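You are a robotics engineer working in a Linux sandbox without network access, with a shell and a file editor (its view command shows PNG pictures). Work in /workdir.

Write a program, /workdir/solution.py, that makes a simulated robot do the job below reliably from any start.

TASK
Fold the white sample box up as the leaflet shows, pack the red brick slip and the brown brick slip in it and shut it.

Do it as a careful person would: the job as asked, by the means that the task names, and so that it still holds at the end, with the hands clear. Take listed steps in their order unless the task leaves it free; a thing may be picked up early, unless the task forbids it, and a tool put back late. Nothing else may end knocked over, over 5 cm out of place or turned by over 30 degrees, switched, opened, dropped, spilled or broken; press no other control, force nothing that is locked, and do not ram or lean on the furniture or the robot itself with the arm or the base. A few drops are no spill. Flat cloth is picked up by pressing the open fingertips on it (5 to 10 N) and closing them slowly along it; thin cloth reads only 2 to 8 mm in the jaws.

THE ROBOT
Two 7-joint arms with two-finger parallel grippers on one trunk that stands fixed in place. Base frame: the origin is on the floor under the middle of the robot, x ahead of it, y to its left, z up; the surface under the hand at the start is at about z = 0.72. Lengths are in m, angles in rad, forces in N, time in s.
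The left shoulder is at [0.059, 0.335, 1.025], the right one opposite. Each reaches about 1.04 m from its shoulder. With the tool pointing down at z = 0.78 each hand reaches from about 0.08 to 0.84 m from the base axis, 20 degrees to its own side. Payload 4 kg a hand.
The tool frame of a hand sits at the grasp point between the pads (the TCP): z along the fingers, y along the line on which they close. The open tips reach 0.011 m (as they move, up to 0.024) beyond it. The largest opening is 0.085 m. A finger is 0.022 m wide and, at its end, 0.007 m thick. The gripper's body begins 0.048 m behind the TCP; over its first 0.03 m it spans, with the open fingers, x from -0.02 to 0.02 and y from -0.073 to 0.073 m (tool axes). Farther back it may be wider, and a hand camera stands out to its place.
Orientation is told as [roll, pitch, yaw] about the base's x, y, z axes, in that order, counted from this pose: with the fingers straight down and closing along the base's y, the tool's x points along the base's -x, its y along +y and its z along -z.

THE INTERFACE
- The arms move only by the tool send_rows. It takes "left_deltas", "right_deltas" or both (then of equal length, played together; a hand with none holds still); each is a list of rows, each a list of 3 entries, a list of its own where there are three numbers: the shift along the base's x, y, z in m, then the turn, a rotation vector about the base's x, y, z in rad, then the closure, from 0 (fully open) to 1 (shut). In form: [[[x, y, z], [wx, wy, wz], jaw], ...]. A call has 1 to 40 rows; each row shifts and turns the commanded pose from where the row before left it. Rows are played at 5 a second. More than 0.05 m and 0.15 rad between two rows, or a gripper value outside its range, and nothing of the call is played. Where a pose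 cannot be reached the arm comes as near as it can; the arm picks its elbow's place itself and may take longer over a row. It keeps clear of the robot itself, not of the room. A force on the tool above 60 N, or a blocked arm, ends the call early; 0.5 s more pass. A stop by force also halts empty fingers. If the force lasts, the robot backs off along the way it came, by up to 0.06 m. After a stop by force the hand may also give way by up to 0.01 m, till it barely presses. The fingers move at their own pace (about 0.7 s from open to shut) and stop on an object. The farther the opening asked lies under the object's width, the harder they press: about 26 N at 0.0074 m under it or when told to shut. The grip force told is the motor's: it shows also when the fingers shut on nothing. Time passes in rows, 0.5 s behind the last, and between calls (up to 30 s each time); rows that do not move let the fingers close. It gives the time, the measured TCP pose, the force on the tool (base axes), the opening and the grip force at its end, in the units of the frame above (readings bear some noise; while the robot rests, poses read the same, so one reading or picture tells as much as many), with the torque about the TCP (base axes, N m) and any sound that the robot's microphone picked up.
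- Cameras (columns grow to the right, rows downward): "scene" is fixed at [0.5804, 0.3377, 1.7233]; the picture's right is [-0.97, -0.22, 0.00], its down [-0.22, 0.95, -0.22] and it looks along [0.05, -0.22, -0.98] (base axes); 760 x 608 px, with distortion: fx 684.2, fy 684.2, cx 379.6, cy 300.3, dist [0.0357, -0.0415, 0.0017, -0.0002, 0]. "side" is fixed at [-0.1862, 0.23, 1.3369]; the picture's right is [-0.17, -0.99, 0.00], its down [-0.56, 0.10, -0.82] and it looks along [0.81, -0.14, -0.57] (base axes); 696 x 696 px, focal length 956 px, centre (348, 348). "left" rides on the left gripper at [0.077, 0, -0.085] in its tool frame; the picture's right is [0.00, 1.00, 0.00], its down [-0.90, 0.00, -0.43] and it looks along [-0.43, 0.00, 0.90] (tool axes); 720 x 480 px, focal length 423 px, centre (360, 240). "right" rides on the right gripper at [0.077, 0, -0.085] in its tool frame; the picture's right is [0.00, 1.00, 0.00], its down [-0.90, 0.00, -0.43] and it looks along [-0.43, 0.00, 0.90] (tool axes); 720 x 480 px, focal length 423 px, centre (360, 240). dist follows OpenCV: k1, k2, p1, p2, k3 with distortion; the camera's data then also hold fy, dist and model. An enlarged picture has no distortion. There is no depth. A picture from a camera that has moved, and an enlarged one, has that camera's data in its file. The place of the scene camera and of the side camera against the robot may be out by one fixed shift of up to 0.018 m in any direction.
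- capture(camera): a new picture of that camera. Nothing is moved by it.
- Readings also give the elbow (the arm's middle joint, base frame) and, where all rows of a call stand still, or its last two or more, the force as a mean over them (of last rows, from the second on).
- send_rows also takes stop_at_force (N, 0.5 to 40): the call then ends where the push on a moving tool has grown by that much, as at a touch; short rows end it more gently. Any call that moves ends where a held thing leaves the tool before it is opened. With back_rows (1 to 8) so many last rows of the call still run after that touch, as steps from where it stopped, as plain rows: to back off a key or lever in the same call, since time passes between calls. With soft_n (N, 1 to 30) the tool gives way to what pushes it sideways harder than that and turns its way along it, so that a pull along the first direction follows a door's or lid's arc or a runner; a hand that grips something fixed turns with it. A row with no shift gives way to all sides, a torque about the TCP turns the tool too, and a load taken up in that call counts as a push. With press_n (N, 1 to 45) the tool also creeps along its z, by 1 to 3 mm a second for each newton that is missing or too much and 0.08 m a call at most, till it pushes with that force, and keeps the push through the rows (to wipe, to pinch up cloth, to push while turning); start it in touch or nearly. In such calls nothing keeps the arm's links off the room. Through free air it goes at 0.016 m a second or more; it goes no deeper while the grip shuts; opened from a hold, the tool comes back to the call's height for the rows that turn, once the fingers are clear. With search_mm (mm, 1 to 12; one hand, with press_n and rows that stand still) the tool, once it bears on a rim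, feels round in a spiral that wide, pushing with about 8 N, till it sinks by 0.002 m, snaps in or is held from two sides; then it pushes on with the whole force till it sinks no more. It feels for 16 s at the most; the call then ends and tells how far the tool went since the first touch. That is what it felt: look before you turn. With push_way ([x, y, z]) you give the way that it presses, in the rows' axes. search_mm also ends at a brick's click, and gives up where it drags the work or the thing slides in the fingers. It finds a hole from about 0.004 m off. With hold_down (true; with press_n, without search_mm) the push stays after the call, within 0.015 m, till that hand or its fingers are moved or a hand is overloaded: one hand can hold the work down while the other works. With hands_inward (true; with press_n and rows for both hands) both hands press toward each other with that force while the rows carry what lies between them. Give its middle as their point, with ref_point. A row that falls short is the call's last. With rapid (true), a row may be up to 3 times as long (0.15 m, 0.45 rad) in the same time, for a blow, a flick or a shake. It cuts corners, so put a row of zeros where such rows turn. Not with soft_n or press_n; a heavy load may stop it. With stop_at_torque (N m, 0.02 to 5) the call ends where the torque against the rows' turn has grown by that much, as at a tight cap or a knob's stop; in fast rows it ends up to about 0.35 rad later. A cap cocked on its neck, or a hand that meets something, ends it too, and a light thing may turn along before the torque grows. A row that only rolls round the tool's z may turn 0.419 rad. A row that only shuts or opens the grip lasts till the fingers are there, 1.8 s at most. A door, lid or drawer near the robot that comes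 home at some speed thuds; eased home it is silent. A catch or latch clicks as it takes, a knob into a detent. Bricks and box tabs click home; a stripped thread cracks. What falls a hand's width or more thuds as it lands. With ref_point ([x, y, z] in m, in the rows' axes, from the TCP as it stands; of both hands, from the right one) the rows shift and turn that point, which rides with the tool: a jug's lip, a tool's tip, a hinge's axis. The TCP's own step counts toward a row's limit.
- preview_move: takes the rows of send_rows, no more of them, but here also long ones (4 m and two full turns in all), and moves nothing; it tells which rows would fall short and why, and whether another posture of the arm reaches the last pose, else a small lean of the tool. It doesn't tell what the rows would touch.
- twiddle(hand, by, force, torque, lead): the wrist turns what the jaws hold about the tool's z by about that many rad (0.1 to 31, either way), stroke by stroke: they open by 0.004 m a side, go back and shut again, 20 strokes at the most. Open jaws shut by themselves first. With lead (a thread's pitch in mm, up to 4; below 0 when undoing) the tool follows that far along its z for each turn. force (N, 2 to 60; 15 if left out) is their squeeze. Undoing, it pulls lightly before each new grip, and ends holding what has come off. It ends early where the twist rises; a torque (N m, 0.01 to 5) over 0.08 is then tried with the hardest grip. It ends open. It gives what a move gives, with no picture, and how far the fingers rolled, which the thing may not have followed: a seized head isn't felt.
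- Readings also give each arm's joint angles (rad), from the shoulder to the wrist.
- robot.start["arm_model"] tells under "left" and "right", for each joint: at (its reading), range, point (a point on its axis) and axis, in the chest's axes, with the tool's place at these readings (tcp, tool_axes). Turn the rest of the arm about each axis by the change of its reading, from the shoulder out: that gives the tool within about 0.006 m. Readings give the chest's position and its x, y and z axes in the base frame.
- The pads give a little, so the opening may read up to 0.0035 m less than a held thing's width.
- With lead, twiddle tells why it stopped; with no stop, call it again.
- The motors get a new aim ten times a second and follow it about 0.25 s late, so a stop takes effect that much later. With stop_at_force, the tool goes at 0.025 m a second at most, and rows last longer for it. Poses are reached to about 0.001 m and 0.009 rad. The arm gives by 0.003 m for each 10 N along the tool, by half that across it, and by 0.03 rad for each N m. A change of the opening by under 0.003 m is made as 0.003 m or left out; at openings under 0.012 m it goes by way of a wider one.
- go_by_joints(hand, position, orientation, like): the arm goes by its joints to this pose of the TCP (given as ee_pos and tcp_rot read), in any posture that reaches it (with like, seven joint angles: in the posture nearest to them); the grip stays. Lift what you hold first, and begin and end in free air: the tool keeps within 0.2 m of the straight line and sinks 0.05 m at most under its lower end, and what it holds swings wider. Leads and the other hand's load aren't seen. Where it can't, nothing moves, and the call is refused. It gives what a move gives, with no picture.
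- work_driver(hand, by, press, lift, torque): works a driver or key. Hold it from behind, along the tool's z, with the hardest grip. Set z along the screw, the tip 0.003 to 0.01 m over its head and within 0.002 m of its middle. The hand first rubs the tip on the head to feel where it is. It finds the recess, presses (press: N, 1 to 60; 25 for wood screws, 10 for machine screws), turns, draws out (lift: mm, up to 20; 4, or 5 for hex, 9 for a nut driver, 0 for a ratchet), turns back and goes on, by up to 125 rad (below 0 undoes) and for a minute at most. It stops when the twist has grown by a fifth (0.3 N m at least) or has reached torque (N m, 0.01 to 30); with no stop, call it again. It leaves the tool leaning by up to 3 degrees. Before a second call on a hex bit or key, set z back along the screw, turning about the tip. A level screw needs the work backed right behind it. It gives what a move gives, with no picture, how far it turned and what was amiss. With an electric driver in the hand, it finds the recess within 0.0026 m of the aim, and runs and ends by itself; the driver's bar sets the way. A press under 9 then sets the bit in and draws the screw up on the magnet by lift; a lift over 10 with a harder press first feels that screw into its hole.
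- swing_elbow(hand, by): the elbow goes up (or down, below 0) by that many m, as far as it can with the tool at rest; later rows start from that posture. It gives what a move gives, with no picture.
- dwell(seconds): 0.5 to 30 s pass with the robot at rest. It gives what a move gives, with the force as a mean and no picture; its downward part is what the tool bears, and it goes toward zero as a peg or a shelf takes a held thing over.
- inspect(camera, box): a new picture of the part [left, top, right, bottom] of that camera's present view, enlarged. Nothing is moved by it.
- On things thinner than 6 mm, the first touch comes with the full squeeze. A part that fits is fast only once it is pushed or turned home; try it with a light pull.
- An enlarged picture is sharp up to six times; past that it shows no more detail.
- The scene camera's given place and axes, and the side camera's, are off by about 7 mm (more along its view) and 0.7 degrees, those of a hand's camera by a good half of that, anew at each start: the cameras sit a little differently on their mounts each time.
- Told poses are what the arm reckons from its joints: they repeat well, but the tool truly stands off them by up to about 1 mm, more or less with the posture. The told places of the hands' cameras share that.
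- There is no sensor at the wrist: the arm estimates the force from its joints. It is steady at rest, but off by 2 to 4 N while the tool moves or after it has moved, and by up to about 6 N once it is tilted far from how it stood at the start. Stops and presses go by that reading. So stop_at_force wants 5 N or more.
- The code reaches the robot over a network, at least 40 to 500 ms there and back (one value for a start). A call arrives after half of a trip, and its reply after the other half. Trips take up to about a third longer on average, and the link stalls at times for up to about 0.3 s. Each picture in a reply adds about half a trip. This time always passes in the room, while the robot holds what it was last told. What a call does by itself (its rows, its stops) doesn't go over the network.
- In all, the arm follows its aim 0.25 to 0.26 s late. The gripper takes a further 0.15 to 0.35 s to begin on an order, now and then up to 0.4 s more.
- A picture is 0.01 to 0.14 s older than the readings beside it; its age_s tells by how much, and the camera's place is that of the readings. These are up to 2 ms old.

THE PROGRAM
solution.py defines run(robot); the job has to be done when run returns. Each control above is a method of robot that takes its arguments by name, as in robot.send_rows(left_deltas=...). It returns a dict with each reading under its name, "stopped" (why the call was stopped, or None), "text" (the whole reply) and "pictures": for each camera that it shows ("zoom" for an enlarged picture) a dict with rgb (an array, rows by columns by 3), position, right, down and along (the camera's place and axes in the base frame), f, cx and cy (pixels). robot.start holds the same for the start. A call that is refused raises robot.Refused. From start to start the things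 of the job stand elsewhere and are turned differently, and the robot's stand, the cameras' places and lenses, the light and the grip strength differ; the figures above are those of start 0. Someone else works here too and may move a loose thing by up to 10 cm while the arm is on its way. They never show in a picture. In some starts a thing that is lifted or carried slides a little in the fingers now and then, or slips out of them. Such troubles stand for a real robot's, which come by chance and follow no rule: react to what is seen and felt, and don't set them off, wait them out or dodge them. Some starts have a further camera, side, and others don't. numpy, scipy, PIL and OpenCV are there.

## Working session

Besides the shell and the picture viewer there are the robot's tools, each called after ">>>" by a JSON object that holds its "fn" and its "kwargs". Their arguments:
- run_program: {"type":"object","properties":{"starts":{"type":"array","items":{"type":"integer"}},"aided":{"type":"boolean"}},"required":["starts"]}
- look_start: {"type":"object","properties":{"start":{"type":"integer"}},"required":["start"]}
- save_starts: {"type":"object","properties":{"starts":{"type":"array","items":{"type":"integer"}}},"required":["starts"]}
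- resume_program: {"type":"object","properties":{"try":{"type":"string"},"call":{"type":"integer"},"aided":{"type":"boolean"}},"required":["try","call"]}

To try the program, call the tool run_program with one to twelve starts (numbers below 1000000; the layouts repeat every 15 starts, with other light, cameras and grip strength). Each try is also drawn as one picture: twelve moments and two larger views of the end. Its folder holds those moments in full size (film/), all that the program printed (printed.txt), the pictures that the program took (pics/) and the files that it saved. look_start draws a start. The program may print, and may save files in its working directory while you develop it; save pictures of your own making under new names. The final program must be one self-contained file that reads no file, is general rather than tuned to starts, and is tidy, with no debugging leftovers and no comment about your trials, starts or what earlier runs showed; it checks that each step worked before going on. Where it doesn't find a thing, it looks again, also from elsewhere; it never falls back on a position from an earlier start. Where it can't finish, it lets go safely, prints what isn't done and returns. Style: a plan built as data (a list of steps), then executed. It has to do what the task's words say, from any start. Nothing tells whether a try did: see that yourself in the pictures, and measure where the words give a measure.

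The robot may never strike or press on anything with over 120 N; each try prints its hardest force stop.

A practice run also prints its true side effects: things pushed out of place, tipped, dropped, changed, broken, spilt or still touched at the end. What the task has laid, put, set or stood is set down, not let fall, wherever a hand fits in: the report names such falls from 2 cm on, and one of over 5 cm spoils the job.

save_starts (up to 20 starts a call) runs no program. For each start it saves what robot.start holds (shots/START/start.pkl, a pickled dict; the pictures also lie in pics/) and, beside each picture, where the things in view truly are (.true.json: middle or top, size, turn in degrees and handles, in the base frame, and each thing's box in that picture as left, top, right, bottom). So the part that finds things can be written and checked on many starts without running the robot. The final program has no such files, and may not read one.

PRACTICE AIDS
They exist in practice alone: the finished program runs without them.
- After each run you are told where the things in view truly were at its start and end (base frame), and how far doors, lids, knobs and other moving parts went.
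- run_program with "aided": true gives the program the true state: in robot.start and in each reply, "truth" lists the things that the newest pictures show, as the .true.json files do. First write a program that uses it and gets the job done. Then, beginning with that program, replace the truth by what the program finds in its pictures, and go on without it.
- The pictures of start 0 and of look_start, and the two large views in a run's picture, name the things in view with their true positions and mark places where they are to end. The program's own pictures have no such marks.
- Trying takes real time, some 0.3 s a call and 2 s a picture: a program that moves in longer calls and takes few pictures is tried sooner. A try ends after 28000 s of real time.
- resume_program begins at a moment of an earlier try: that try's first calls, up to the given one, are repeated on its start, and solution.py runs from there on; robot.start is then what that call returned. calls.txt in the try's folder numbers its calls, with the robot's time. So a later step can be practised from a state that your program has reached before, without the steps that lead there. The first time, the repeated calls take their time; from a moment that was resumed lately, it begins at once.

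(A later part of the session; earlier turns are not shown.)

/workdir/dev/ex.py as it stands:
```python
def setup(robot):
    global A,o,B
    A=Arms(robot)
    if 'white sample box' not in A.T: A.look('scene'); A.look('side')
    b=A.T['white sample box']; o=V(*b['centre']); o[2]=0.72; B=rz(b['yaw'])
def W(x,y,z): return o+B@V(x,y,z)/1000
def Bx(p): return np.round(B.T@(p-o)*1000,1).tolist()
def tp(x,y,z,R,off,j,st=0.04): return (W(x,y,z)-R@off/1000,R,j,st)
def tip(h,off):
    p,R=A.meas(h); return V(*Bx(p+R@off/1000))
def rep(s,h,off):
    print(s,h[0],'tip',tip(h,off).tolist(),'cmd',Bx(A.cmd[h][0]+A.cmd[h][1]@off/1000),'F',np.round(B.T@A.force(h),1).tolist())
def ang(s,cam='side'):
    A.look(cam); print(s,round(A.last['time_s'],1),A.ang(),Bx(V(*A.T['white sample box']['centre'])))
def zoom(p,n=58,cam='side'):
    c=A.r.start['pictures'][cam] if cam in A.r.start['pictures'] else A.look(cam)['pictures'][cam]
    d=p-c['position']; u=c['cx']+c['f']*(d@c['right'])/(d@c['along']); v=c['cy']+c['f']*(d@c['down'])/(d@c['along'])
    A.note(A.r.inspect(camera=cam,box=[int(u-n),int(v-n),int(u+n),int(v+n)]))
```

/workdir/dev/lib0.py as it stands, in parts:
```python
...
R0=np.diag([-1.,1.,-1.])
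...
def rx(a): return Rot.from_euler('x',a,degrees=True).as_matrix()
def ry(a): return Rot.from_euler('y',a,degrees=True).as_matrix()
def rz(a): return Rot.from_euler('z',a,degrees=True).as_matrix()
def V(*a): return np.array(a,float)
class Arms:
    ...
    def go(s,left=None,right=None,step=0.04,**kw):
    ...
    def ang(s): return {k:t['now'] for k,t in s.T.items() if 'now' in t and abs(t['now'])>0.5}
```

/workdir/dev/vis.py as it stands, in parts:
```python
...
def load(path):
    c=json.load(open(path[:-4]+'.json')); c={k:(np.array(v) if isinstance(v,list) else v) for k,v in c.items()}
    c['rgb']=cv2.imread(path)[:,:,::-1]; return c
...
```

```bash
cd /workdir; cat dev/lib0.py dev/ex.py > solution.py; cat >> solution.py <<'E'
def run(robot):
    setup(robot)
    RL=B@ry(-4)@rz(90)@R0
    RR=B@rx(15)@ry(20)@rz(-90)@R0
    oR=V(0,0,24); oL=V(0,42.5,11)
    A.go(left=[(V(0.47,0.27,1.0),rz(70)@R0,0),tp(-130,0,60,RL,oL,0)],right=[(V(0.5,-0.135,0.95),rz(-60)@R0,1),tp(45,0,40,RR,oR,1)])
    A.go(right=[tp(45,0,9,RR,oR,1)],left=[tp(-130,0,8,RL,oL,0)])
    A.go(right=[tp(45,0,9,RR,oR,1)]*10,press_n=35,hold_down=True,push_way=[0,0,-1]); rep('hold','right',oR)
    A.go(left=[tp(-130,0,-5,RL,oL,0,0.001)],stop_at_force=6); rep('table','left',oL)
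    z0=tip('left',oL)[2]
    A.go(left=[tp(-124,0,z0,RL,oL,0)])
    X=-106
    A.go(left=[tp(X,0,z0,RL,oL,0,0.004)]); rep('in','left',oL); rep('hold','right',oR); ang('in')
    for T in (10,20,30,40,50):
        way=[]
        for t in (T-5,T):
            a=np.radians(t)
            way.append(tp(X+39.5*(1-np.cos(a)),0,z0+39.5*np.sin(a),RL,oL,0))
        A.go(left=way); rep(t,'left',oL); ang(t)
    A.go(left=[tp(-115,0,24,RL,oL,0,0.01),tp(-125,0,24,RL,oL,0,0.01)]); ang('rel')
    for x in (-88,-80,-72,-64):
        A.go(left=[tp(x,0,24,RL,oL,0,0.005)]); rep(x,'left',oL); ang(x)
        A.go(left=[tp(-115,0,24,RL,oL,0,0.01)]); ang('rel')
    zoom(W(-121,0,10),100)
    robot.dwell(seconds=20); ang('wait'); rep('hold','right',oR)
E
```

```text
(no output)
```

>>> {"fn": "run_program", "kwargs": {"starts": [0], "aided": true}}

```text
start 0: the program ran to its end; ended at 57 s after 38 calls; force stops 0; side effects: samples is still touched; picture: runs/014_start0/film.png
truly, at the start (base frame, m): white sample box middle [0.588, 0.101, 0.721], turned -33.0 degrees; red brick slip middle [0.321, 0.01, 0.73], turned -124.0 degrees; white sample box inside top [0.589, 0.103, 0.723], turned -33.0 degrees; brown brick slip middle [0.49, -0.16, 0.73], turned 125.0 degrees; white sample box inner wall middle [0.512, -0.016, 0.721], turned to 0.0 degrees (shut 90.0, open 0.0); white sample box wall top middle [0.525, 0.003, 0.721], turned to 0.0 degrees (shut 90.0, open 0.0); white sample box right front ear middle [0.621, -0.033, 0.721], turned to 0.0 degrees (shut 90.0, open 0.0); white sample box front wall middle [0.537, 0.022, 0.721], turned to -0.0 degrees (shut 90.0, open 0.0); white sample box left front ear middle [0.452, 0.076, 0.721], turned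 to 0.0 degrees (shut 90.0, open 0.0); white sample box right side middle [0.673, 0.046, 0.721], turned to 0.0 degrees (shut 90.0, open 0.0); white sample box left back ear middle [0.554, 0.234, 0.721], turned to 0.0 degrees (shut 90.0, open 0.0); white sample box left side middle [0.503, 0.156, 0.721], turned to 0.0 degrees (shut 90.0, open 0.0); white sample box left lid wing middle [0.612, 0.306, 0.721], turned to 0.0 degrees (shut 90.0, open 0.0); white sample box back wall middle [0.639, 0.18, 0.721], turned to -0.0 degrees (shut 90.0, open 0.0); leaflet middle [0.879, -0.05, 0.853], turned -144.0 degrees; white sample box lid middle [0.687, 0.254, 0.721], turned to 0.0 degrees (shut 90.0, open 0.0)
truly, at the end (base frame, m): white sample box middle [0.598, 0.101, 0.721], turned -32.0 degrees; red brick slip middle [0.321, 0.01, 0.73], turned -124.0 degrees; white sample box inside top [0.599, 0.103, 0.723], turned -32.0 degrees; brown brick slip middle [0.49, -0.16, 0.73], turned 125.0 degrees; white sample box left side middle [0.514, 0.155, 0.729], turned to 23.4 degrees (shut 90.0, open 0.0); white sample box right side middle [0.684, 0.047, 0.722], turned to 0.2 degrees (shut 90.0, open 0.0); white sample box left front ear middle [0.464, 0.074, 0.729], turned to 0.0 degrees (shut 90.0, open 0.0); white sample box left back ear middle [0.564, 0.233, 0.729], turned to 0.3 degrees (shut 90.0, open 0.0); white sample box right front ear middle [0.633, -0.033, 0.722], turned to 0.1 degrees (shut 90.0, open 0.0); white sample box front wall middle [0.548, 0.022, 0.722], turned to 0.1 degrees (shut 90.0, open 0.0); white sample box right back ear middle [0.733, 0.126, 0.722], turned to 0.2 degrees (shut 90.0, open 0.0); white sample box back wall middle [0.649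, 0.18, 0.721], turned to 0.1 degrees (shut 90.0, open 0.0); white sample box wall top middle [0.536, 0.003, 0.722], turned to -0.0 degrees (shut 90.0, open 0.0); white sample box inner wall middle [0.524, -0.016, 0.722], turned to -0.0 degrees (shut 90.0, open 0.0); white sample box left lid wing middle [0.62, 0.306, 0.722], turned to -0.0 degrees (shut 90.0, open 0.0); white sample box right lid wing middle [0.775, 0.208, 0.721], turned to 0.0 degrees (shut 90.0, open 0.0)
truly, parts that move: white sample box inner wall turns from 90 (shut) to 0 (open) degrees: 0 at the start, 0 to 0 on the way, -0 at the end; white sample box wall top turns from 90 (shut) to 0 (open) degrees: 0 at the start, 0 to 0 on the way, -0 at the end; white sample box right front ear turns from 90 (shut) to 0 (open) degrees: 0 at the start, 0 to 0.1 on the way, 0.1 at the end; white sample box front wall turns from 90 (shut) to 0 (open) degrees: -0 at the start, -0 to 0.1 on the way, 0.1 at the end; white sample box left front ear turns from 90 (shut) to 0 (open) degrees: 0 at the start, 0 to 0 on the way, 0 at the end; white sample box right side turns from 90 (shut) to 0 (open) degrees: 0 at the start, 0 to 0.2 on the way, 0.2 at the end; white sample box left back ear turns from 90 (shut) to 0 (open) degrees: 0 at the start, 0 to 0.3 on the way, 0.3 at the end; white sample box left side turns from 90 (shut) to 0 (open) degrees: 0 at the start, 0 to 53.6 on the way, 23.4 at the end
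hold r tip [46.1, 3.0, 5.9] cmd [46.1, 3.0, 5.9] F [-2.7, -9.8, 35.2]
STOP stopped in row 13 (left hand): the force on the tool changed
table l tip [-130.4, 0.1, -0.2] cmd [-130.4, 0.1, -0.2] F [-1.0, -0.1, -0.3]
in l tip [-114.7, 0.6, -0.5] cmd [-106.0, 0.0, -0.2] F [-14.0, 1.3, 3.8]
hold r tip [49.6, 5.6, 6.1] cmd [46.1, 3.0, 5.9] F [-0.6, -6.4, 32.9]
in 13.3 {} [4.5, 4.1, 1.0]
10 l tip [-113.9, 0.6, 3.3] cmd [-105.4, -0.0, 6.7] F [-12.7, 1.3, -2.2]
10 14.3 {'left side': 5.4} [5.3, 4.7, 1.0]
20 l tip [-112.8, 0.4, 8.4] cmd [-103.6, 0.0, 13.3] F [-12.7, 0.9, -2.7]
20 15.3 {'left side': 13.4} [5.3, 4.7, 1.0]
30 l tip [-109.4, 0.6, 16.5] cmd [-100.7, 0.0, 19.5] F [-13.7, 1.1, -0.7]
30 16.4 {'left side': 26.4} [5.3, 4.7, 1.0]
40 l tip [-104.2, 0.8, 24.3] cmd [-96.8, 0.0, 25.2] F [-12.9, 1.5, 1.9]
40 17.4 {'left side': 40.3} [5.3, 4.7, 1.0]
50 l tip [-97.8, 0.8, 30.5] cmd [-91.9, -0.0, 30.1] F [-12.1, -0.0, 5.9]
50 18.5 {'left side': 53.6} [5.3, 4.7, 1.0]
rel 20.7 {'left side': 23.5} [5.3, 4.7, 1.0]
-88 l tip [-86.8, -0.3, 22.9] cmd [-88.0, -0.0, 24.0] F [-1.9, -0.7, -0.8]
-88 22.9 {'left side': 23.5} [5.3, 4.7, 1.0]
rel 24.2 {'left side': 23.5} [5.3, 4.7, 1.0]
-80 l tip [-83.0, 0.2, 21.6] cmd [-80.0, 0.0, 24.0] F [-11.2, -0.1, 2.4]
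-80 26.2 {'left side': 23.5} [5.3, 4.7, 1.0]
rel 27.7 {'left side': 23.5} [5.3, 4.7, 1.0]
-72 l tip [-79.1, 0.8, 21.0] cmd [-72.0, 0.0, 24.0] F [-19.5, 0.1, 3.9]
-72 30.1 {'left side': 23.4} [6.2, 5.2, 1.0]
rel 31.8 {'left side': 23.4} [6.2, 5.2, 1.0]
-64 l tip [-74.2, 0.6, 20.1] cmd [-64.0, -0.0, 24.0] F [-25.5, -0.8, 3.8]
-64 34.6 {'left side': 23.4} [8.4, 5.4, 1.0]
rel 36.4 {'left side': 23.4} [8.4, 5.4, 1.0]
wait 36.4 {'left side': 23.4} [8.4, 5.4, 1.0]
hold r tip [53.8, 6.7, 5.9] cmd [46.1, 3.0, 5.9] F [4.4, -6.9, 36.5]
```

```bash
cd /workdir; sed -n 17,22p runs/014_start0/calls.txt; cat dev/lib0.py dev/ex.py > solution.py; cat >> solution.py <<'E'
def run(robot):
    setup(robot)
    RL=B@ry(-10)@rz(90)@R0
    oL=V(0,-7,24); oR=V(0,0,24)
    A.go(left=[tp(-135,0,50,RL,oL,0),tp(-135,0,50,RL,oL,1),tp(-135,0,50,RL,oL,1),tp(-135,0,50,RL,oL,1),tp(-128,0,5,RL,oL,1,0.01)]); rep('a','left',oL); ang('a')
    A.go(left=[tp(-110,0,8,RL,oL,1,0.004),tp(-100,0,16,RL,oL,1,0.004),tp(-90,0,22,RL,oL,1,0.004)]); rep('b','left',oL); ang('b')
    A.go(left=[tp(-115,0,20,RL,oL,1,0.01)]); ang('rel')
    for x in (-80,-72,-66,-60,-54):
        A.go(left=[tp(x,0,22,RL,oL,1,0.005)]); rep(x,'left',oL); ang(x)
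        A.go(left=[tp(-110,0,22,RL,oL,1,0.01)]); ang('rel')
    zoom(W(-121,0,10),100)
    robot.dwell(seconds=20); ang('wait'); rep('hold','right',oR)
E
```

```text
17 18.5 s capture
18 20.7 s send_rows
19 20.7 s capture
20 22.9 s send_rows
21 23.0 s capture
22 24.2 s send_rows
```

>>> {"fn": "resume_program", "kwargs": {"try": "014_start0", "call": 19, "aided": true}}

```text
start 0: the program ran to its end; ended at 71 s after 29 calls; force stops 0; side effects: samples is still touched; picture: runs/015_start0/film.png
truly, at the start (base frame, m): white sample box middle [0.588, 0.101, 0.721], turned -33.0 degrees; red brick slip middle [0.321, 0.01, 0.73], turned -124.0 degrees; white sample box inside top [0.589, 0.103, 0.723], turned -33.0 degrees; brown brick slip middle [0.49, -0.16, 0.73], turned 125.0 degrees; white sample box inner wall middle [0.512, -0.016, 0.721], turned to 0.0 degrees (shut 90.0, open 0.0); white sample box wall top middle [0.525, 0.003, 0.721], turned to 0.0 degrees (shut 90.0, open 0.0); white sample box right front ear middle [0.621, -0.033, 0.721], turned to 0.0 degrees (shut 90.0, open 0.0); white sample box front wall middle [0.537, 0.022, 0.721], turned to -0.0 degrees (shut 90.0, open 0.0); white sample box left front ear middle [0.452, 0.076, 0.721], turned to 0.0 degrees (shut 90.0, open 0.0); white sample box right side middle [0.673, 0.046, 0.721], turned to 0.0 degrees (shut 90.0, open 0.0); white sample box left back ear middle [0.554, 0.234, 0.721], turned to 0.0 degrees (shut 90.0, open 0.0); white sample box left side middle [0.503, 0.156, 0.721], turned to 0.0 degrees (shut 90.0, open 0.0); white sample box left lid wing middle [0.612, 0.306, 0.721], turned to 0.0 degrees (shut 90.0, open 0.0); white sample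 box back wall middle [0.639, 0.18, 0.721], turned to -0.0 degrees (shut 90.0, open 0.0); leaflet middle [0.879, -0.05, 0.853], turned -144.0 degrees; white sample box lid middle [0.687, 0.254, 0.721], turned to 0.0 degrees (shut 90.0, open 0.0)
truly, at the end (base frame, m): white sample box middle [0.6, 0.101, 0.721], turned -33.0 degrees; red brick slip middle [0.321, 0.01, 0.73], turned -124.0 degrees; white sample box inside top [0.601, 0.103, 0.723], turned -33.0 degrees; brown brick slip middle [0.49, -0.16, 0.73], turned 125.0 degrees; white sample box left side middle [0.525, 0.149, 0.74], turned to 66.6 degrees (shut 90.0, open 0.0); white sample box right side middle [0.686, 0.047, 0.722], turned to 0.2 degrees (shut 90.0, open 0.0); white sample box left front ear middle [0.474, 0.069, 0.739], turned to 0.0 degrees (shut 90.0, open 0.0); white sample box front wall middle [0.55, 0.022, 0.722], turned to 0.1 degrees (shut 90.0, open 0.0); white sample box right front ear middle [0.634, -0.033, 0.722], turned to 0.2 degrees (shut 90.0, open 0.0); white sample box left back ear middle [0.575, 0.228, 0.739], turned to -0.1 degrees (shut 90.0, open 0.0); white sample box right back ear middle [0.735, 0.125, 0.722], turned to 0.2 degrees (shut 90.0, open 0.0); white sample box back wall middle [0.651, 0.18, 0.721], turned to 0.2 degrees (shut 90.0, open 0.0); white sample box wall top middle [0.537, 0.003, 0.722], turned to -0.0 degrees (shut 90.0, open 0.0); white sample box inner wall middle [0.525, -0.016, 0.722], turned to -0.0 degrees (shut 90.0, open 0.0); white sample box right lid wing middle [0.777, 0.208, 0.722], turned to 0.0 degrees (shut 90.0, open 0.0); white sample box lid middle [0.698, 0.255, 0.722], turned to -0.2 degrees (shut 90.0, open 0.0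)
truly, parts that move: white sample box inner wall turns from 90 (shut) to 0 (open) degrees: 0 at the start, 0 to 0 on the way, -0 at the end; white sample box wall top turns from 90 (shut) to 0 (open) degrees: 0 at the start, 0 to 0 on the way, -0 at the end; white sample box right front ear turns from 90 (shut) to 0 (open) degrees: 0 at the start, 0 to 0.2 on the way, 0.2 at the end; white sample box front wall turns from 90 (shut) to 0 (open) degrees: -0 at the start, -0 to 0.1 on the way, 0.1 at the end; white sample box left front ear turns from 90 (shut) to 0 (open) degrees: 0 at the start, 0 to 0 on the way, 0 at the end; white sample box right side turns from 90 (shut) to 0 (open) degrees: 0 at the start, 0 to 0.2 on the way, 0.2 at the end; white sample box left back ear turns from 90 (shut) to 0 (open) degrees: 0 at the start, -0.1 to 0.3 on the way, -0.1 at the end; white sample box left side turns from 90 (shut) to 0 (open) degrees: 0 at the start, 0 to 132.4 on the way, 66.6 at the end
a l tip [-127.4, -0.2, 4.8] cmd [-128.0, -0.0, 5.0] F [-0.5, 0.2, 0.2]
a 24.7 {'left side': 23.5} [0.0, 0.0, 1.0]
b l tip [-92.9, 0.3, 21.3] cmd [-90.0, 0.0, 22.0] F [-5.5, 0.2, 1.6]
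b 27.8 {'left side': 76.3} [1.7, 1.1, 1.0]
rel 29.0 {'left side': 36.3} [1.7, 1.1, 1.0]
SHORT left [0.164, 0.726, -0.269, 1.871, 0.358, 0.405, 1.464]
-80 l tip [-77.9, 0.1, 34.4] cmd [-77.9, 0.1, 34.4] F [-6.7, -0.3, 22.8]
-80 31.3 {'left side': 90.8} [1.7, 1.1, 1.0]
SHORT left [0.18, 0.733, -0.22, 1.977, 0.384, 0.305, 1.435]
rel 32.7 {'left side': 20.5} [1.7, 1.1, 1.0]
SHORT left [0.185, 0.74, -0.25, 1.836, 0.328, 0.412, 1.48]
-72 l tip [-64.6, 0.5, 33.3] cmd [-64.6, 0.5, 33.3] F [-3.6, -0.3, 18.9]
-72 35.2 {'left side': 105.0} [4.8, 1.8, 1.0]
SHORT left [0.18, 0.733, -0.218, 1.976, 0.361, 0.309, 1.468]
rel 36.8 {'left side': 39.4} [4.8, 1.8, 1.0]
-66 l tip [-69.2, -0.1, 19.8] cmd [-66.0, -0.0, 22.0] F [-6.2, -0.9, -1.7]
-66 39.5 {'left side': 112.7} [4.8, 1.8, 1.0]
rel 41.1 {'left side': 56.0} [4.8, 1.8, 1.0]
-60 l tip [-63.7, -0.1, 20.8] cmd [-60.0, -0.0, 22.0] F [-6.2, 0.6, -0.1]
-60 43.7 {'left side': 121.9} [4.8, 1.8, 1.0]
rel 45.4 {'left side': 60.8} [4.8, 1.8, 1.0]
-54 l tip [-57.1, -0.4, 20.8] cmd [-54.0, -0.0, 22.0] F [-6.4, -0.5, 1.2]
-54 48.4 {'left side': 132.4} [4.8, 1.8, 1.0]
rel 50.3 {'left side': 66.6} [4.8, 1.8, 1.0]
wait 50.3 {'left side': 66.6} [4.8, 1.8, 1.0]
hold r tip [50.0, 2.1, 5.9] cmd [45.4, 0.5, 6.0] F [3.8, -2.7, 34.2]
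```

```bash
cd /workdir; tail -5 runs/015_start0/calls.txt; cat dev/lib0.py dev/ex.py > solution.py; cat >> solution.py <<'E'
def run(robot):
    setup(robot)
    RL=B@ry(-10)@rz(90)@R0
    oL=V(0,-7,24); oR=V(0,0,24)
    A.jaw['left']=1
    def rel(x,z): 
        A.go(left=[tp(x-4,0,z+8,RL,oL,1,0.005),tp(-68,0,28,RL,oL,1,0.005),tp(-80,0,32,RL,oL,1,0.005),tp(-110,0,30,RL,oL,1,0.01)]); ang('rel')
    for x,z in ((-52,16),(-50,9),(-50,3),(-50,-2)):
        A.go(left=[tp(-85,0,26,RL,oL,1,0.01),tp(-62,0,22,RL,oL,1,0.005),tp(x,0,z,RL,oL,1,0.004)]); rep(x,'left',oL); ang(x)
        if z<0: zoom(W(-81,0,10),100)
        rel(x,z)
    zoom(W(-81,0,10),100)
E
```

```text
44 50.3 s send_rows
45 50.3 s capture
46 50.4 s inspect
47 71.0 s dwell
48 71.1 s capture
```

>>> {"fn": "resume_program", "kwargs": {"try": "015_start0", "call": 45, "aided": true}}

```text
start 0: the program ran to its end; ended at 77 s after 18 calls; force stops 0; side effects: samples is still touched; picture: runs/016_start0/film.png
truly, at the start (base frame, m): white sample box middle [0.588, 0.101, 0.721], turned -33.0 degrees; red brick slip middle [0.321, 0.01, 0.73], turned -124.0 degrees; white sample box inside top [0.589, 0.103, 0.723], turned -33.0 degrees; brown brick slip middle [0.49, -0.16, 0.73], turned 125.0 degrees; white sample box inner wall middle [0.512, -0.016, 0.721], turned to 0.0 degrees (shut 90.0, open 0.0); white sample box wall top middle [0.525, 0.003, 0.721], turned to 0.0 degrees (shut 90.0, open 0.0); white sample box right front ear middle [0.621, -0.033, 0.721], turned to 0.0 degrees (shut 90.0, open 0.0); white sample box front wall middle [0.537, 0.022, 0.721], turned to -0.0 degrees (shut 90.0, open 0.0); white sample box left front ear middle [0.452, 0.076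, 0.721], turned to 0.0 degrees (shut 90.0, open 0.0); white sample box right side middle [0.673, 0.046, 0.721], turned to 0.0 degrees (shut 90.0, open 0.0); white sample box left back ear middle [0.554, 0.234, 0.721], turned to 0.0 degrees (shut 90.0, open 0.0); white sample box left side middle [0.503, 0.156, 0.721], turned to 0.0 degrees (shut 90.0, open 0.0); white sample box left lid wing middle [0.612, 0.306, 0.721], turned to 0.0 degrees (shut 90.0, open 0.0); white sample box back wall middle [0.639, 0.18, 0.721], turned to -0.0 degrees (shut 90.0, open 0.0); leaflet middle [0.879, -0.05, 0.853], turned -144.0 degrees; white sample box lid middle [0.687, 0.254, 0.721], turned to 0.0 degrees (shut 90.0, open 0.0)
truly, at the end (base frame, m): white sample box middle [0.601, 0.101, 0.721], turned -33.0 degrees; red brick slip middle [0.321, 0.01, 0.73], turned -124.0 degrees; white sample box inside top [0.602, 0.102, 0.723], turned -33.0 degrees; brown brick slip middle [0.49, -0.16, 0.73], turned 125.0 degrees; white sample box left side middle [0.532, 0.145, 0.741], turned to 91.0 degrees (shut 90.0, open 0.0); white sample box right side middle [0.686, 0.047, 0.722], turned to 0.2 degrees (shut 90.0, open 0.0); white sample box left front ear middle [0.471, 0.078, 0.741], turned to -39.6 degrees (shut 90.0, open 0.0); white sample box left back ear middle [0.568, 0.226, 0.741], turned to -39.7 degrees (shut 90.0, open 0.0); white sample box front wall middle [0.55, 0.022, 0.722], turned to 0.1 degrees (shut 90.0, open 0.0); white sample box right front ear middle [0.635, -0.033, 0.722], turned to 0.2 degrees (shut 90.0, open 0.0); white sample box right back ear middle [0.736, 0.125, 0.722], turned to 0.2 degrees (shut 90.0, open 0.0); white sample box back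 wall middle [0.651, 0.18, 0.722], turned to 0.2 degrees (shut 90.0, open 0.0); white sample box wall top middle [0.538, 0.003, 0.722], turned to -0.0 degrees (shut 90.0, open 0.0); white sample box inner wall middle [0.526, -0.016, 0.722], turned to -0.0 degrees (shut 90.0, open 0.0); white sample box left lid wing middle [0.623, 0.306, 0.722], turned to -0.0 degrees (shut 90.0, open 0.0); white sample box right lid wing middle [0.777, 0.207, 0.722], turned to 0.0 degrees (shut 90.0, open 0.0)
truly, parts that move: white sample box inner wall turns from 90 (shut) to 0 (open) degrees: 0 at the start, 0 to 0 on the way, -0 at the end; white sample box wall top turns from 90 (shut) to 0 (open) degrees: 0 at the start, 0 to 0 on the way, -0 at the end; white sample box right front ear turns from 90 (shut) to 0 (open) degrees: 0 at the start, 0 to 0.2 on the way, 0.2 at the end; white sample box front wall turns from 90 (shut) to 0 (open) degrees: -0 at the start, -0 to 0.1 on the way, 0.1 at the end; white sample box left front ear turns from 90 (shut) to 0 (open) degrees: 0 at the start, -78.3 to 0 on the way, -39.6 at the end; white sample box right side turns from 90 (shut) to 0 (open) degrees: 0 at the start, 0 to 0.2 on the way, 0.2 at the end; white sample box left back ear turns from 90 (shut) to 0 (open) degrees: 0 at the start, -78.3 to 0.3 on the way, -39.7 at the end; white sample box left side turns from 90 (shut) to 0 (open) degrees: 0 at the start, 0 to 160.7 on the way, 91 at the end
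-52 l tip [-59.7, 0.5, 17.0] cmd [-52.0, -0.0, 16.0] F [-15.1, -0.2, 7.3]
-52 53.4 {'left side': 139.9, 'left front ear': -9.6, 'left back ear': -9.6} [0.0, 0.0, 1.0]
rel 56.4 {'left side': 74.0, 'left front ear': -0.9, 'left back ear': -1.0} [0.0, 0.0, 1.0]
-50 l tip [-58.2, 0.1, 15.2] cmd [-50.0, 0.0, 9.0] F [-20.8, -1.4, 17.0]
-50 59.6 {'left side': 144.9, 'left front ear': -21.2, 'left back ear': -21.2} [0.8, 0.5, 1.0]
rel 62.9 {'left side': 79.7, 'left front ear': -10.0, 'left back ear': -10.0} [0.8, 0.5, 1.0]
SHORT left [0.187, 0.808, -0.258, 1.765, 0.358, 0.449, 1.477]
-50 l tip [-56.9, 0.4, 13.4] cmd [-56.9, 0.4, 13.4] F [-21.4, -1.8, 25.8]
-50 66.4 {'left side': 150.0, 'left front ear': -37.4, 'left back ear': -37.4} [0.8, 0.5, 1.0]
SHORT left [0.148, 0.733, -0.253, 1.943, 0.382, 0.323, 1.473]
rel 69.6 {'left side': 86.2, 'left front ear': -35.3, 'left back ear': -35.3} [0.8, 0.5, 1.0]
SHORT left [0.199, 0.815, -0.241, 1.761, 0.34, 0.435, 1.492]
-50 l tip [-53.8, 1.5, 10.3] cmd [-53.8, 1.5, 10.3] F [-15.6, 0.7, 24.8]
-50 73.1 {'left side': 160.7, 'left front ear': -78.1, 'left back ear': -78.1} [0.8, 0.5, 1.0]
SHORT left [0.161, 0.73, -0.239, 1.95, 0.363, 0.323, 1.485]
rel 76.6 {'left side': 91.0, 'left front ear': -39.6, 'left back ear': -39.7} [0.8, 0.5, 1.0]
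```

```bash
cd /workdir; python3 - <<'E'
import pickle,numpy as np
from scipy.spatial.transform import Rotation as Rot
np.set_printoptions(precision=3,suppress=True,linewidth=150)
for st in (0,7):
  s=pickle.load(open(f'shots/{st}/start.pkl','rb'))
  for h in('left','right'):
    m=s['arm_model'][h]; P=np.array(m['point']); Ax=np.array(m['axis']); tcp=np.array(m['tcp']); T=np.array(m['tool_axes']).T
    for i in range(7):
        R=Rot.from_rotvec(Ax[i]*-m['at'][i]).as_matrix()
        P[i+1:]=(P[i+1:]-P[i])@R.T+P[i]; Ax[i+1:]=Ax[i+1:]@R.T; tcp=R@(tcp-P[i])+P[i]; T=R@T
    if st==0: print(h);print(np.hstack([P,Ax]));print(tcp);print(T)
    else: print(h,P[[1,3,5]].ravel(),tcp)
E
```

```text
left
[[ 0.06   0.33  -0.128  0.     0.    -1.   ]
 [ 0.06   0.335  0.     0.     1.     0.   ]
 [ 0.06   0.342  0.21  -0.     0.     1.   ]
 [ 0.06   0.335  0.421 -0.     1.    -0.   ]
 [ 0.06   0.329  0.629  0.    -0.     1.   ]
 [ 0.06   0.329  0.735 -0.     1.     0.   ]
 [ 0.06   0.329  0.903  0.    -0.     1.   ]]
[0.06  0.329 1.045]
[[-1.  0.  0.]
 [-0. -1. -0.]
 [ 0. -0.  1.]]
right
[[ 0.06  -0.33  -0.128  0.     0.     1.   ]
 [ 0.06  -0.335  0.    -0.     1.     0.   ]
 [ 0.06  -0.342  0.21   0.     0.    -1.   ]
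 [ 0.06  -0.335  0.421  0.     1.    -0.   ]
 [ 0.06  -0.329  0.629  0.     0.    -1.   ]
 [ 0.06  -0.329  0.735  0.     1.    -0.   ]
 [ 0.06  -0.329  0.903 -0.    -0.    -1.   ]]
[ 0.06  -0.329  1.045]
[[-1. -0.  0.]
 [ 0. -1.  0.]
 [ 0.  0.  1.]]
left [0.06  0.335 0.    0.06  0.335 0.421 0.06  0.329 0.735] [0.06  0.329 1.045]
right [ 0.06  -0.335 -0.     0.06  -0.335  0.421  0.06  -0.329  0.735] [ 0.06  -0.329  1.045]
```

```bash
cd /workdir; ls -la . dev runs shots | head -120; cat dev/lib0.py dev/ex.py
```

```text
.:
total 44
drwxr-xr-x  8 agent agent 4096 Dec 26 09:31 .
drwxr-xr-x 22 root  root  4096 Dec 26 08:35 ..
drwxr-xr-x  2 agent agent 4096 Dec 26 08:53 dev
drwxr-xr-x  2 agent agent 4096 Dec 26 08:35 pics
drwxr-xr-x 17 agent agent 4096 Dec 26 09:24 runs
drwxr-xr-x 17 agent agent 4096 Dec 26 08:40 shots
-rw-r--r--  1 agent agent 4207 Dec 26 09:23 solution.py
drwxr-xr-x  3 agent agent 4096 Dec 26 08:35 start0
drwxr-xr-x  2 agent agent 4096 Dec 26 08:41 v

dev:
total 40
drwxr-xr-x 2 agent agent 4096 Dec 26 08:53 .
drwxr-xr-x 8 agent agent 4096 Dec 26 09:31 ..
-rw-r--r-- 1 agent agent 1015 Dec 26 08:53 ex.py
-rw-r--r-- 1 agent agent 1131 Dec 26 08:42 geo.py
-rw-r--r-- 1 agent agent 2662 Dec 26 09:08 lib0.py
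-rw-r--r-- 1 agent agent  861 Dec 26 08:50 m.py
-rw-r--r-- 1 agent agent  673 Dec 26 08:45 maps.py
-rw-r--r-- 1 agent agent 1017 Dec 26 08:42 poses.pkl
-rw-r--r-- 1 agent agent 1086 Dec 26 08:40 sheet.py
-rw-r--r-- 1 agent agent  951 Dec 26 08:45 vis.py

runs:
total 68
drwxr-xr-x 17 agent agent 4096 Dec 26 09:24 .
drwxr-xr-x  8 agent agent 4096 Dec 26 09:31 ..
drwxr-xr-x  4 agent agent 4096 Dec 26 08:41 002_start0
drwxr-xr-x  4 agent agent 4096 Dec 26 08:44 003_start0
drwxr-xr-x  4 agent agent 4096 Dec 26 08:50 004_start0
drwxr-xr-x  4 agent agent 4096 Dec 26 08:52 005_start0
drwxr-xr-x  4 agent agent 4096 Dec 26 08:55 006_start0
drwxr-xr-x  4 agent agent 4096 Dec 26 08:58 007_start0
drwxr-xr-x  4 agent agent 4096 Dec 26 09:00 008_start0
drwxr-xr-x  4 agent agent 4096 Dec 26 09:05 009_start0
drwxr-xr-x  4 agent agent 4096 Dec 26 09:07 010_start0
drwxr-xr-x  4 agent agent 4096 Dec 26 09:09 011_start0
drwxr-xr-x  4 agent agent 4096 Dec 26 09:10 012_start0
drwxr-xr-x  4 agent agent 4096 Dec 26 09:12 013_start0
drwxr-xr-x  4 agent agent 4096 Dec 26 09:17 014_start0
drwxr-xr-x  4 agent agent 4096 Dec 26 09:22 015_start0
drwxr-xr-x  4 agent agent 4096 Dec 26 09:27 016_start0

shots:
total 68
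drwxr-xr-x 17 agent agent 4096 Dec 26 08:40 .
drwxr-xr-x  8 agent agent 4096 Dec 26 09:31 ..
drwxr-xr-x  3 agent agent 4096 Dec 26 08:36 0
drwxr-xr-x  3 agent agent 4096 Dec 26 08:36 1
drwxr-xr-x  3 agent agent 4096 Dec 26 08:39 10
drwxr-xr-x  3 agent agent 4096 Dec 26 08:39 11
drwxr-xr-x  3 agent agent 4096 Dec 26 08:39 12
drwxr-xr-x  3 agent agent 4096 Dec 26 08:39 13
drwxr-xr-x  3 agent agent 4096 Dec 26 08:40 14
drwxr-xr-x  3 agent agent 4096 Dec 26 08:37 2
drwxr-xr-x  3 agent agent 4096 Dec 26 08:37 3
drwxr-xr-x  3 agent agent 4096 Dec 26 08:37 4
drwxr-xr-x  3 agent agent 4096 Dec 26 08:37 5
drwxr-xr-x  3 agent agent 4096 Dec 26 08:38 6
drwxr-xr-x  3 agent agent 4096 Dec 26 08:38 7
drwxr-xr-x  3 agent agent 4096 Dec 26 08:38 8
drwxr-xr-x  3 agent agent 4096 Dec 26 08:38 9
import numpy as np, pickle, time, json
from scipy.spatial.transform import Rotation as Rot, Slerp
R0=np.diag([-1.,1.,-1.])
def rpy(v): return Rot.from_euler('xyz',v).as_matrix()@R0
def rx(a): return Rot.from_euler('x',a,degrees=True).as_matrix()
def ry(a): return Rot.from_euler('y',a,degrees=True).as_matrix()
def rz(a): return Rot.from_euler('z',a,degrees=True).as_matrix()
def V(*a): return np.array(a,float)
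class Arms:
    def __init__(s,robot):
        s.r=robot; s.last=robot.start; s.cmd={}; s.jaw={}; s.T={}
        for h in('left','right'):
            s.sync(h); s.jaw[h]=float(np.clip(1-s.last[h+'_width']/0.085,0,1))
        s.note(robot.start)
    def note(s,r):
        for t in r.get('truth') or []: s.T[t['name'].replace('white sample box ','')]=t
    def meas(s,h): return np.array(s.last[h+'_ee_pos']),rpy(s.last[h+'_tcp_rot'])
    def force(s,h): return np.array(s.last[h+'_contact_force'])
    def sync(s,h): s.cmd[h]=s.meas(h)
    def rows(s,h,way,step=0.04,turn=0.14):
        p,R=s.cmd[h]; j=s.jaw[h]; out=[]
        for w in way:
            q,Q=w[0],w[1]; jj=w[2] if len(w)>2 and w[2] is not None else j
            st=w[3] if len(w)>3 else step
            rv=Rot.from_matrix(Q@R.T).as_rotvec()
            n=int(max(1,np.ceil(np.linalg.norm(q-p)/st-1e-9),np.ceil(np.linalg.norm(rv)/turn)))
            out+=[[((q-p)/n).tolist(),(rv/n).tolist(),float(jj)] for _ in range(n)]
            p,R,j=q,Q,jj
        return out,(p,R),j
    def go(s,left=None,right=None,step=0.04,**kw):
        rows={}
        for h,w in(('left',left),('right',right)):
            if w is not None: rows[h],s.cmd[h],s.jaw[h]=s.rows(h,w,step)
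        n=max(map(len,rows.values()))
        for h in rows: rows[h]+=[[[0,0,0],[0,0,0],s.jaw[h]]]*(n-len(rows[h]))
        for i in range(0,n,40):
            s.last=s.r.send_rows(**{h+'_deltas':rows[h][i:i+40] for h in rows},**kw); s.note(s.last)
            ex=[l for l in s.last['text'].split('\n') if not l.startswith(('left_','right_','time_s','chest','stopped in','left joints','right joints'))]
            if ex: print('  TXT',ex)
            for h in rows:
                if 'press_n' in kw: s.sync(h)
                elif i+40>=n and not s.last['stopped'] and np.linalg.norm(s.meas(h)[0]-s.cmd[h][0])>0.012: print('SHORT',h,s.last[h+'_joint angles']); s.sync(h)
            if s.last['stopped']:
                print('STOP',s.last['stopped'][:60])
                for h in rows: s.sync(h)
                break
        return s.last
    def look(s,cam):
        r=s.r.capture(camera=cam); s.note(r); return r
    def ang(s): return {k:t['now'] for k,t in s.T.items() if 'now' in t and abs(t['now'])>0.5}
def setup(robot):
    global A,o,B
    A=Arms(robot)
    if 'white sample box' not in A.T: A.look('scene'); A.look('side')
    b=A.T['white sample box']; o=V(*b['centre']); o[2]=0.72; B=rz(b['yaw'])
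def W(x,y,z): return o+B@V(x,y,z)/1000
def Bx(p): return np.round(B.T@(p-o)*1000,1).tolist()
def tp(x,y,z,R,off,j,st=0.04): return (W(x,y,z)-R@off/1000,R,j,st)
def tip(h,off):
    p,R=A.meas(h); return V(*Bx(p+R@off/1000))
def rep(s,h,off):
    print(s,h[0],'tip',tip(h,off).tolist(),'cmd',Bx(A.cmd[h][0]+A.cmd[h][1]@off/1000),'F',np.round(B.T@A.force(h),1).tolist())
def ang(s,cam='side'):
    A.look(cam); print(s,round(A.last['time_s'],1),A.ang(),Bx(V(*A.T['white sample box']['centre'])))
def zoom(p,n=58,cam='side'):
    c=A.r.start['pictures'][cam] if cam in A.r.start['pictures'] else A.look(cam)['pictures'][cam]
    d=p-c['position']; u=c['cx']+c['f']*(d@c['right'])/(d@c['along']); v=c['cy']+c['f']*(d@c['down'])/(d@c['along'])
    A.note(A.r.inspect(camera=cam,box=[int(u-n),int(v-n),int(u+n),int(v+n)]))
```

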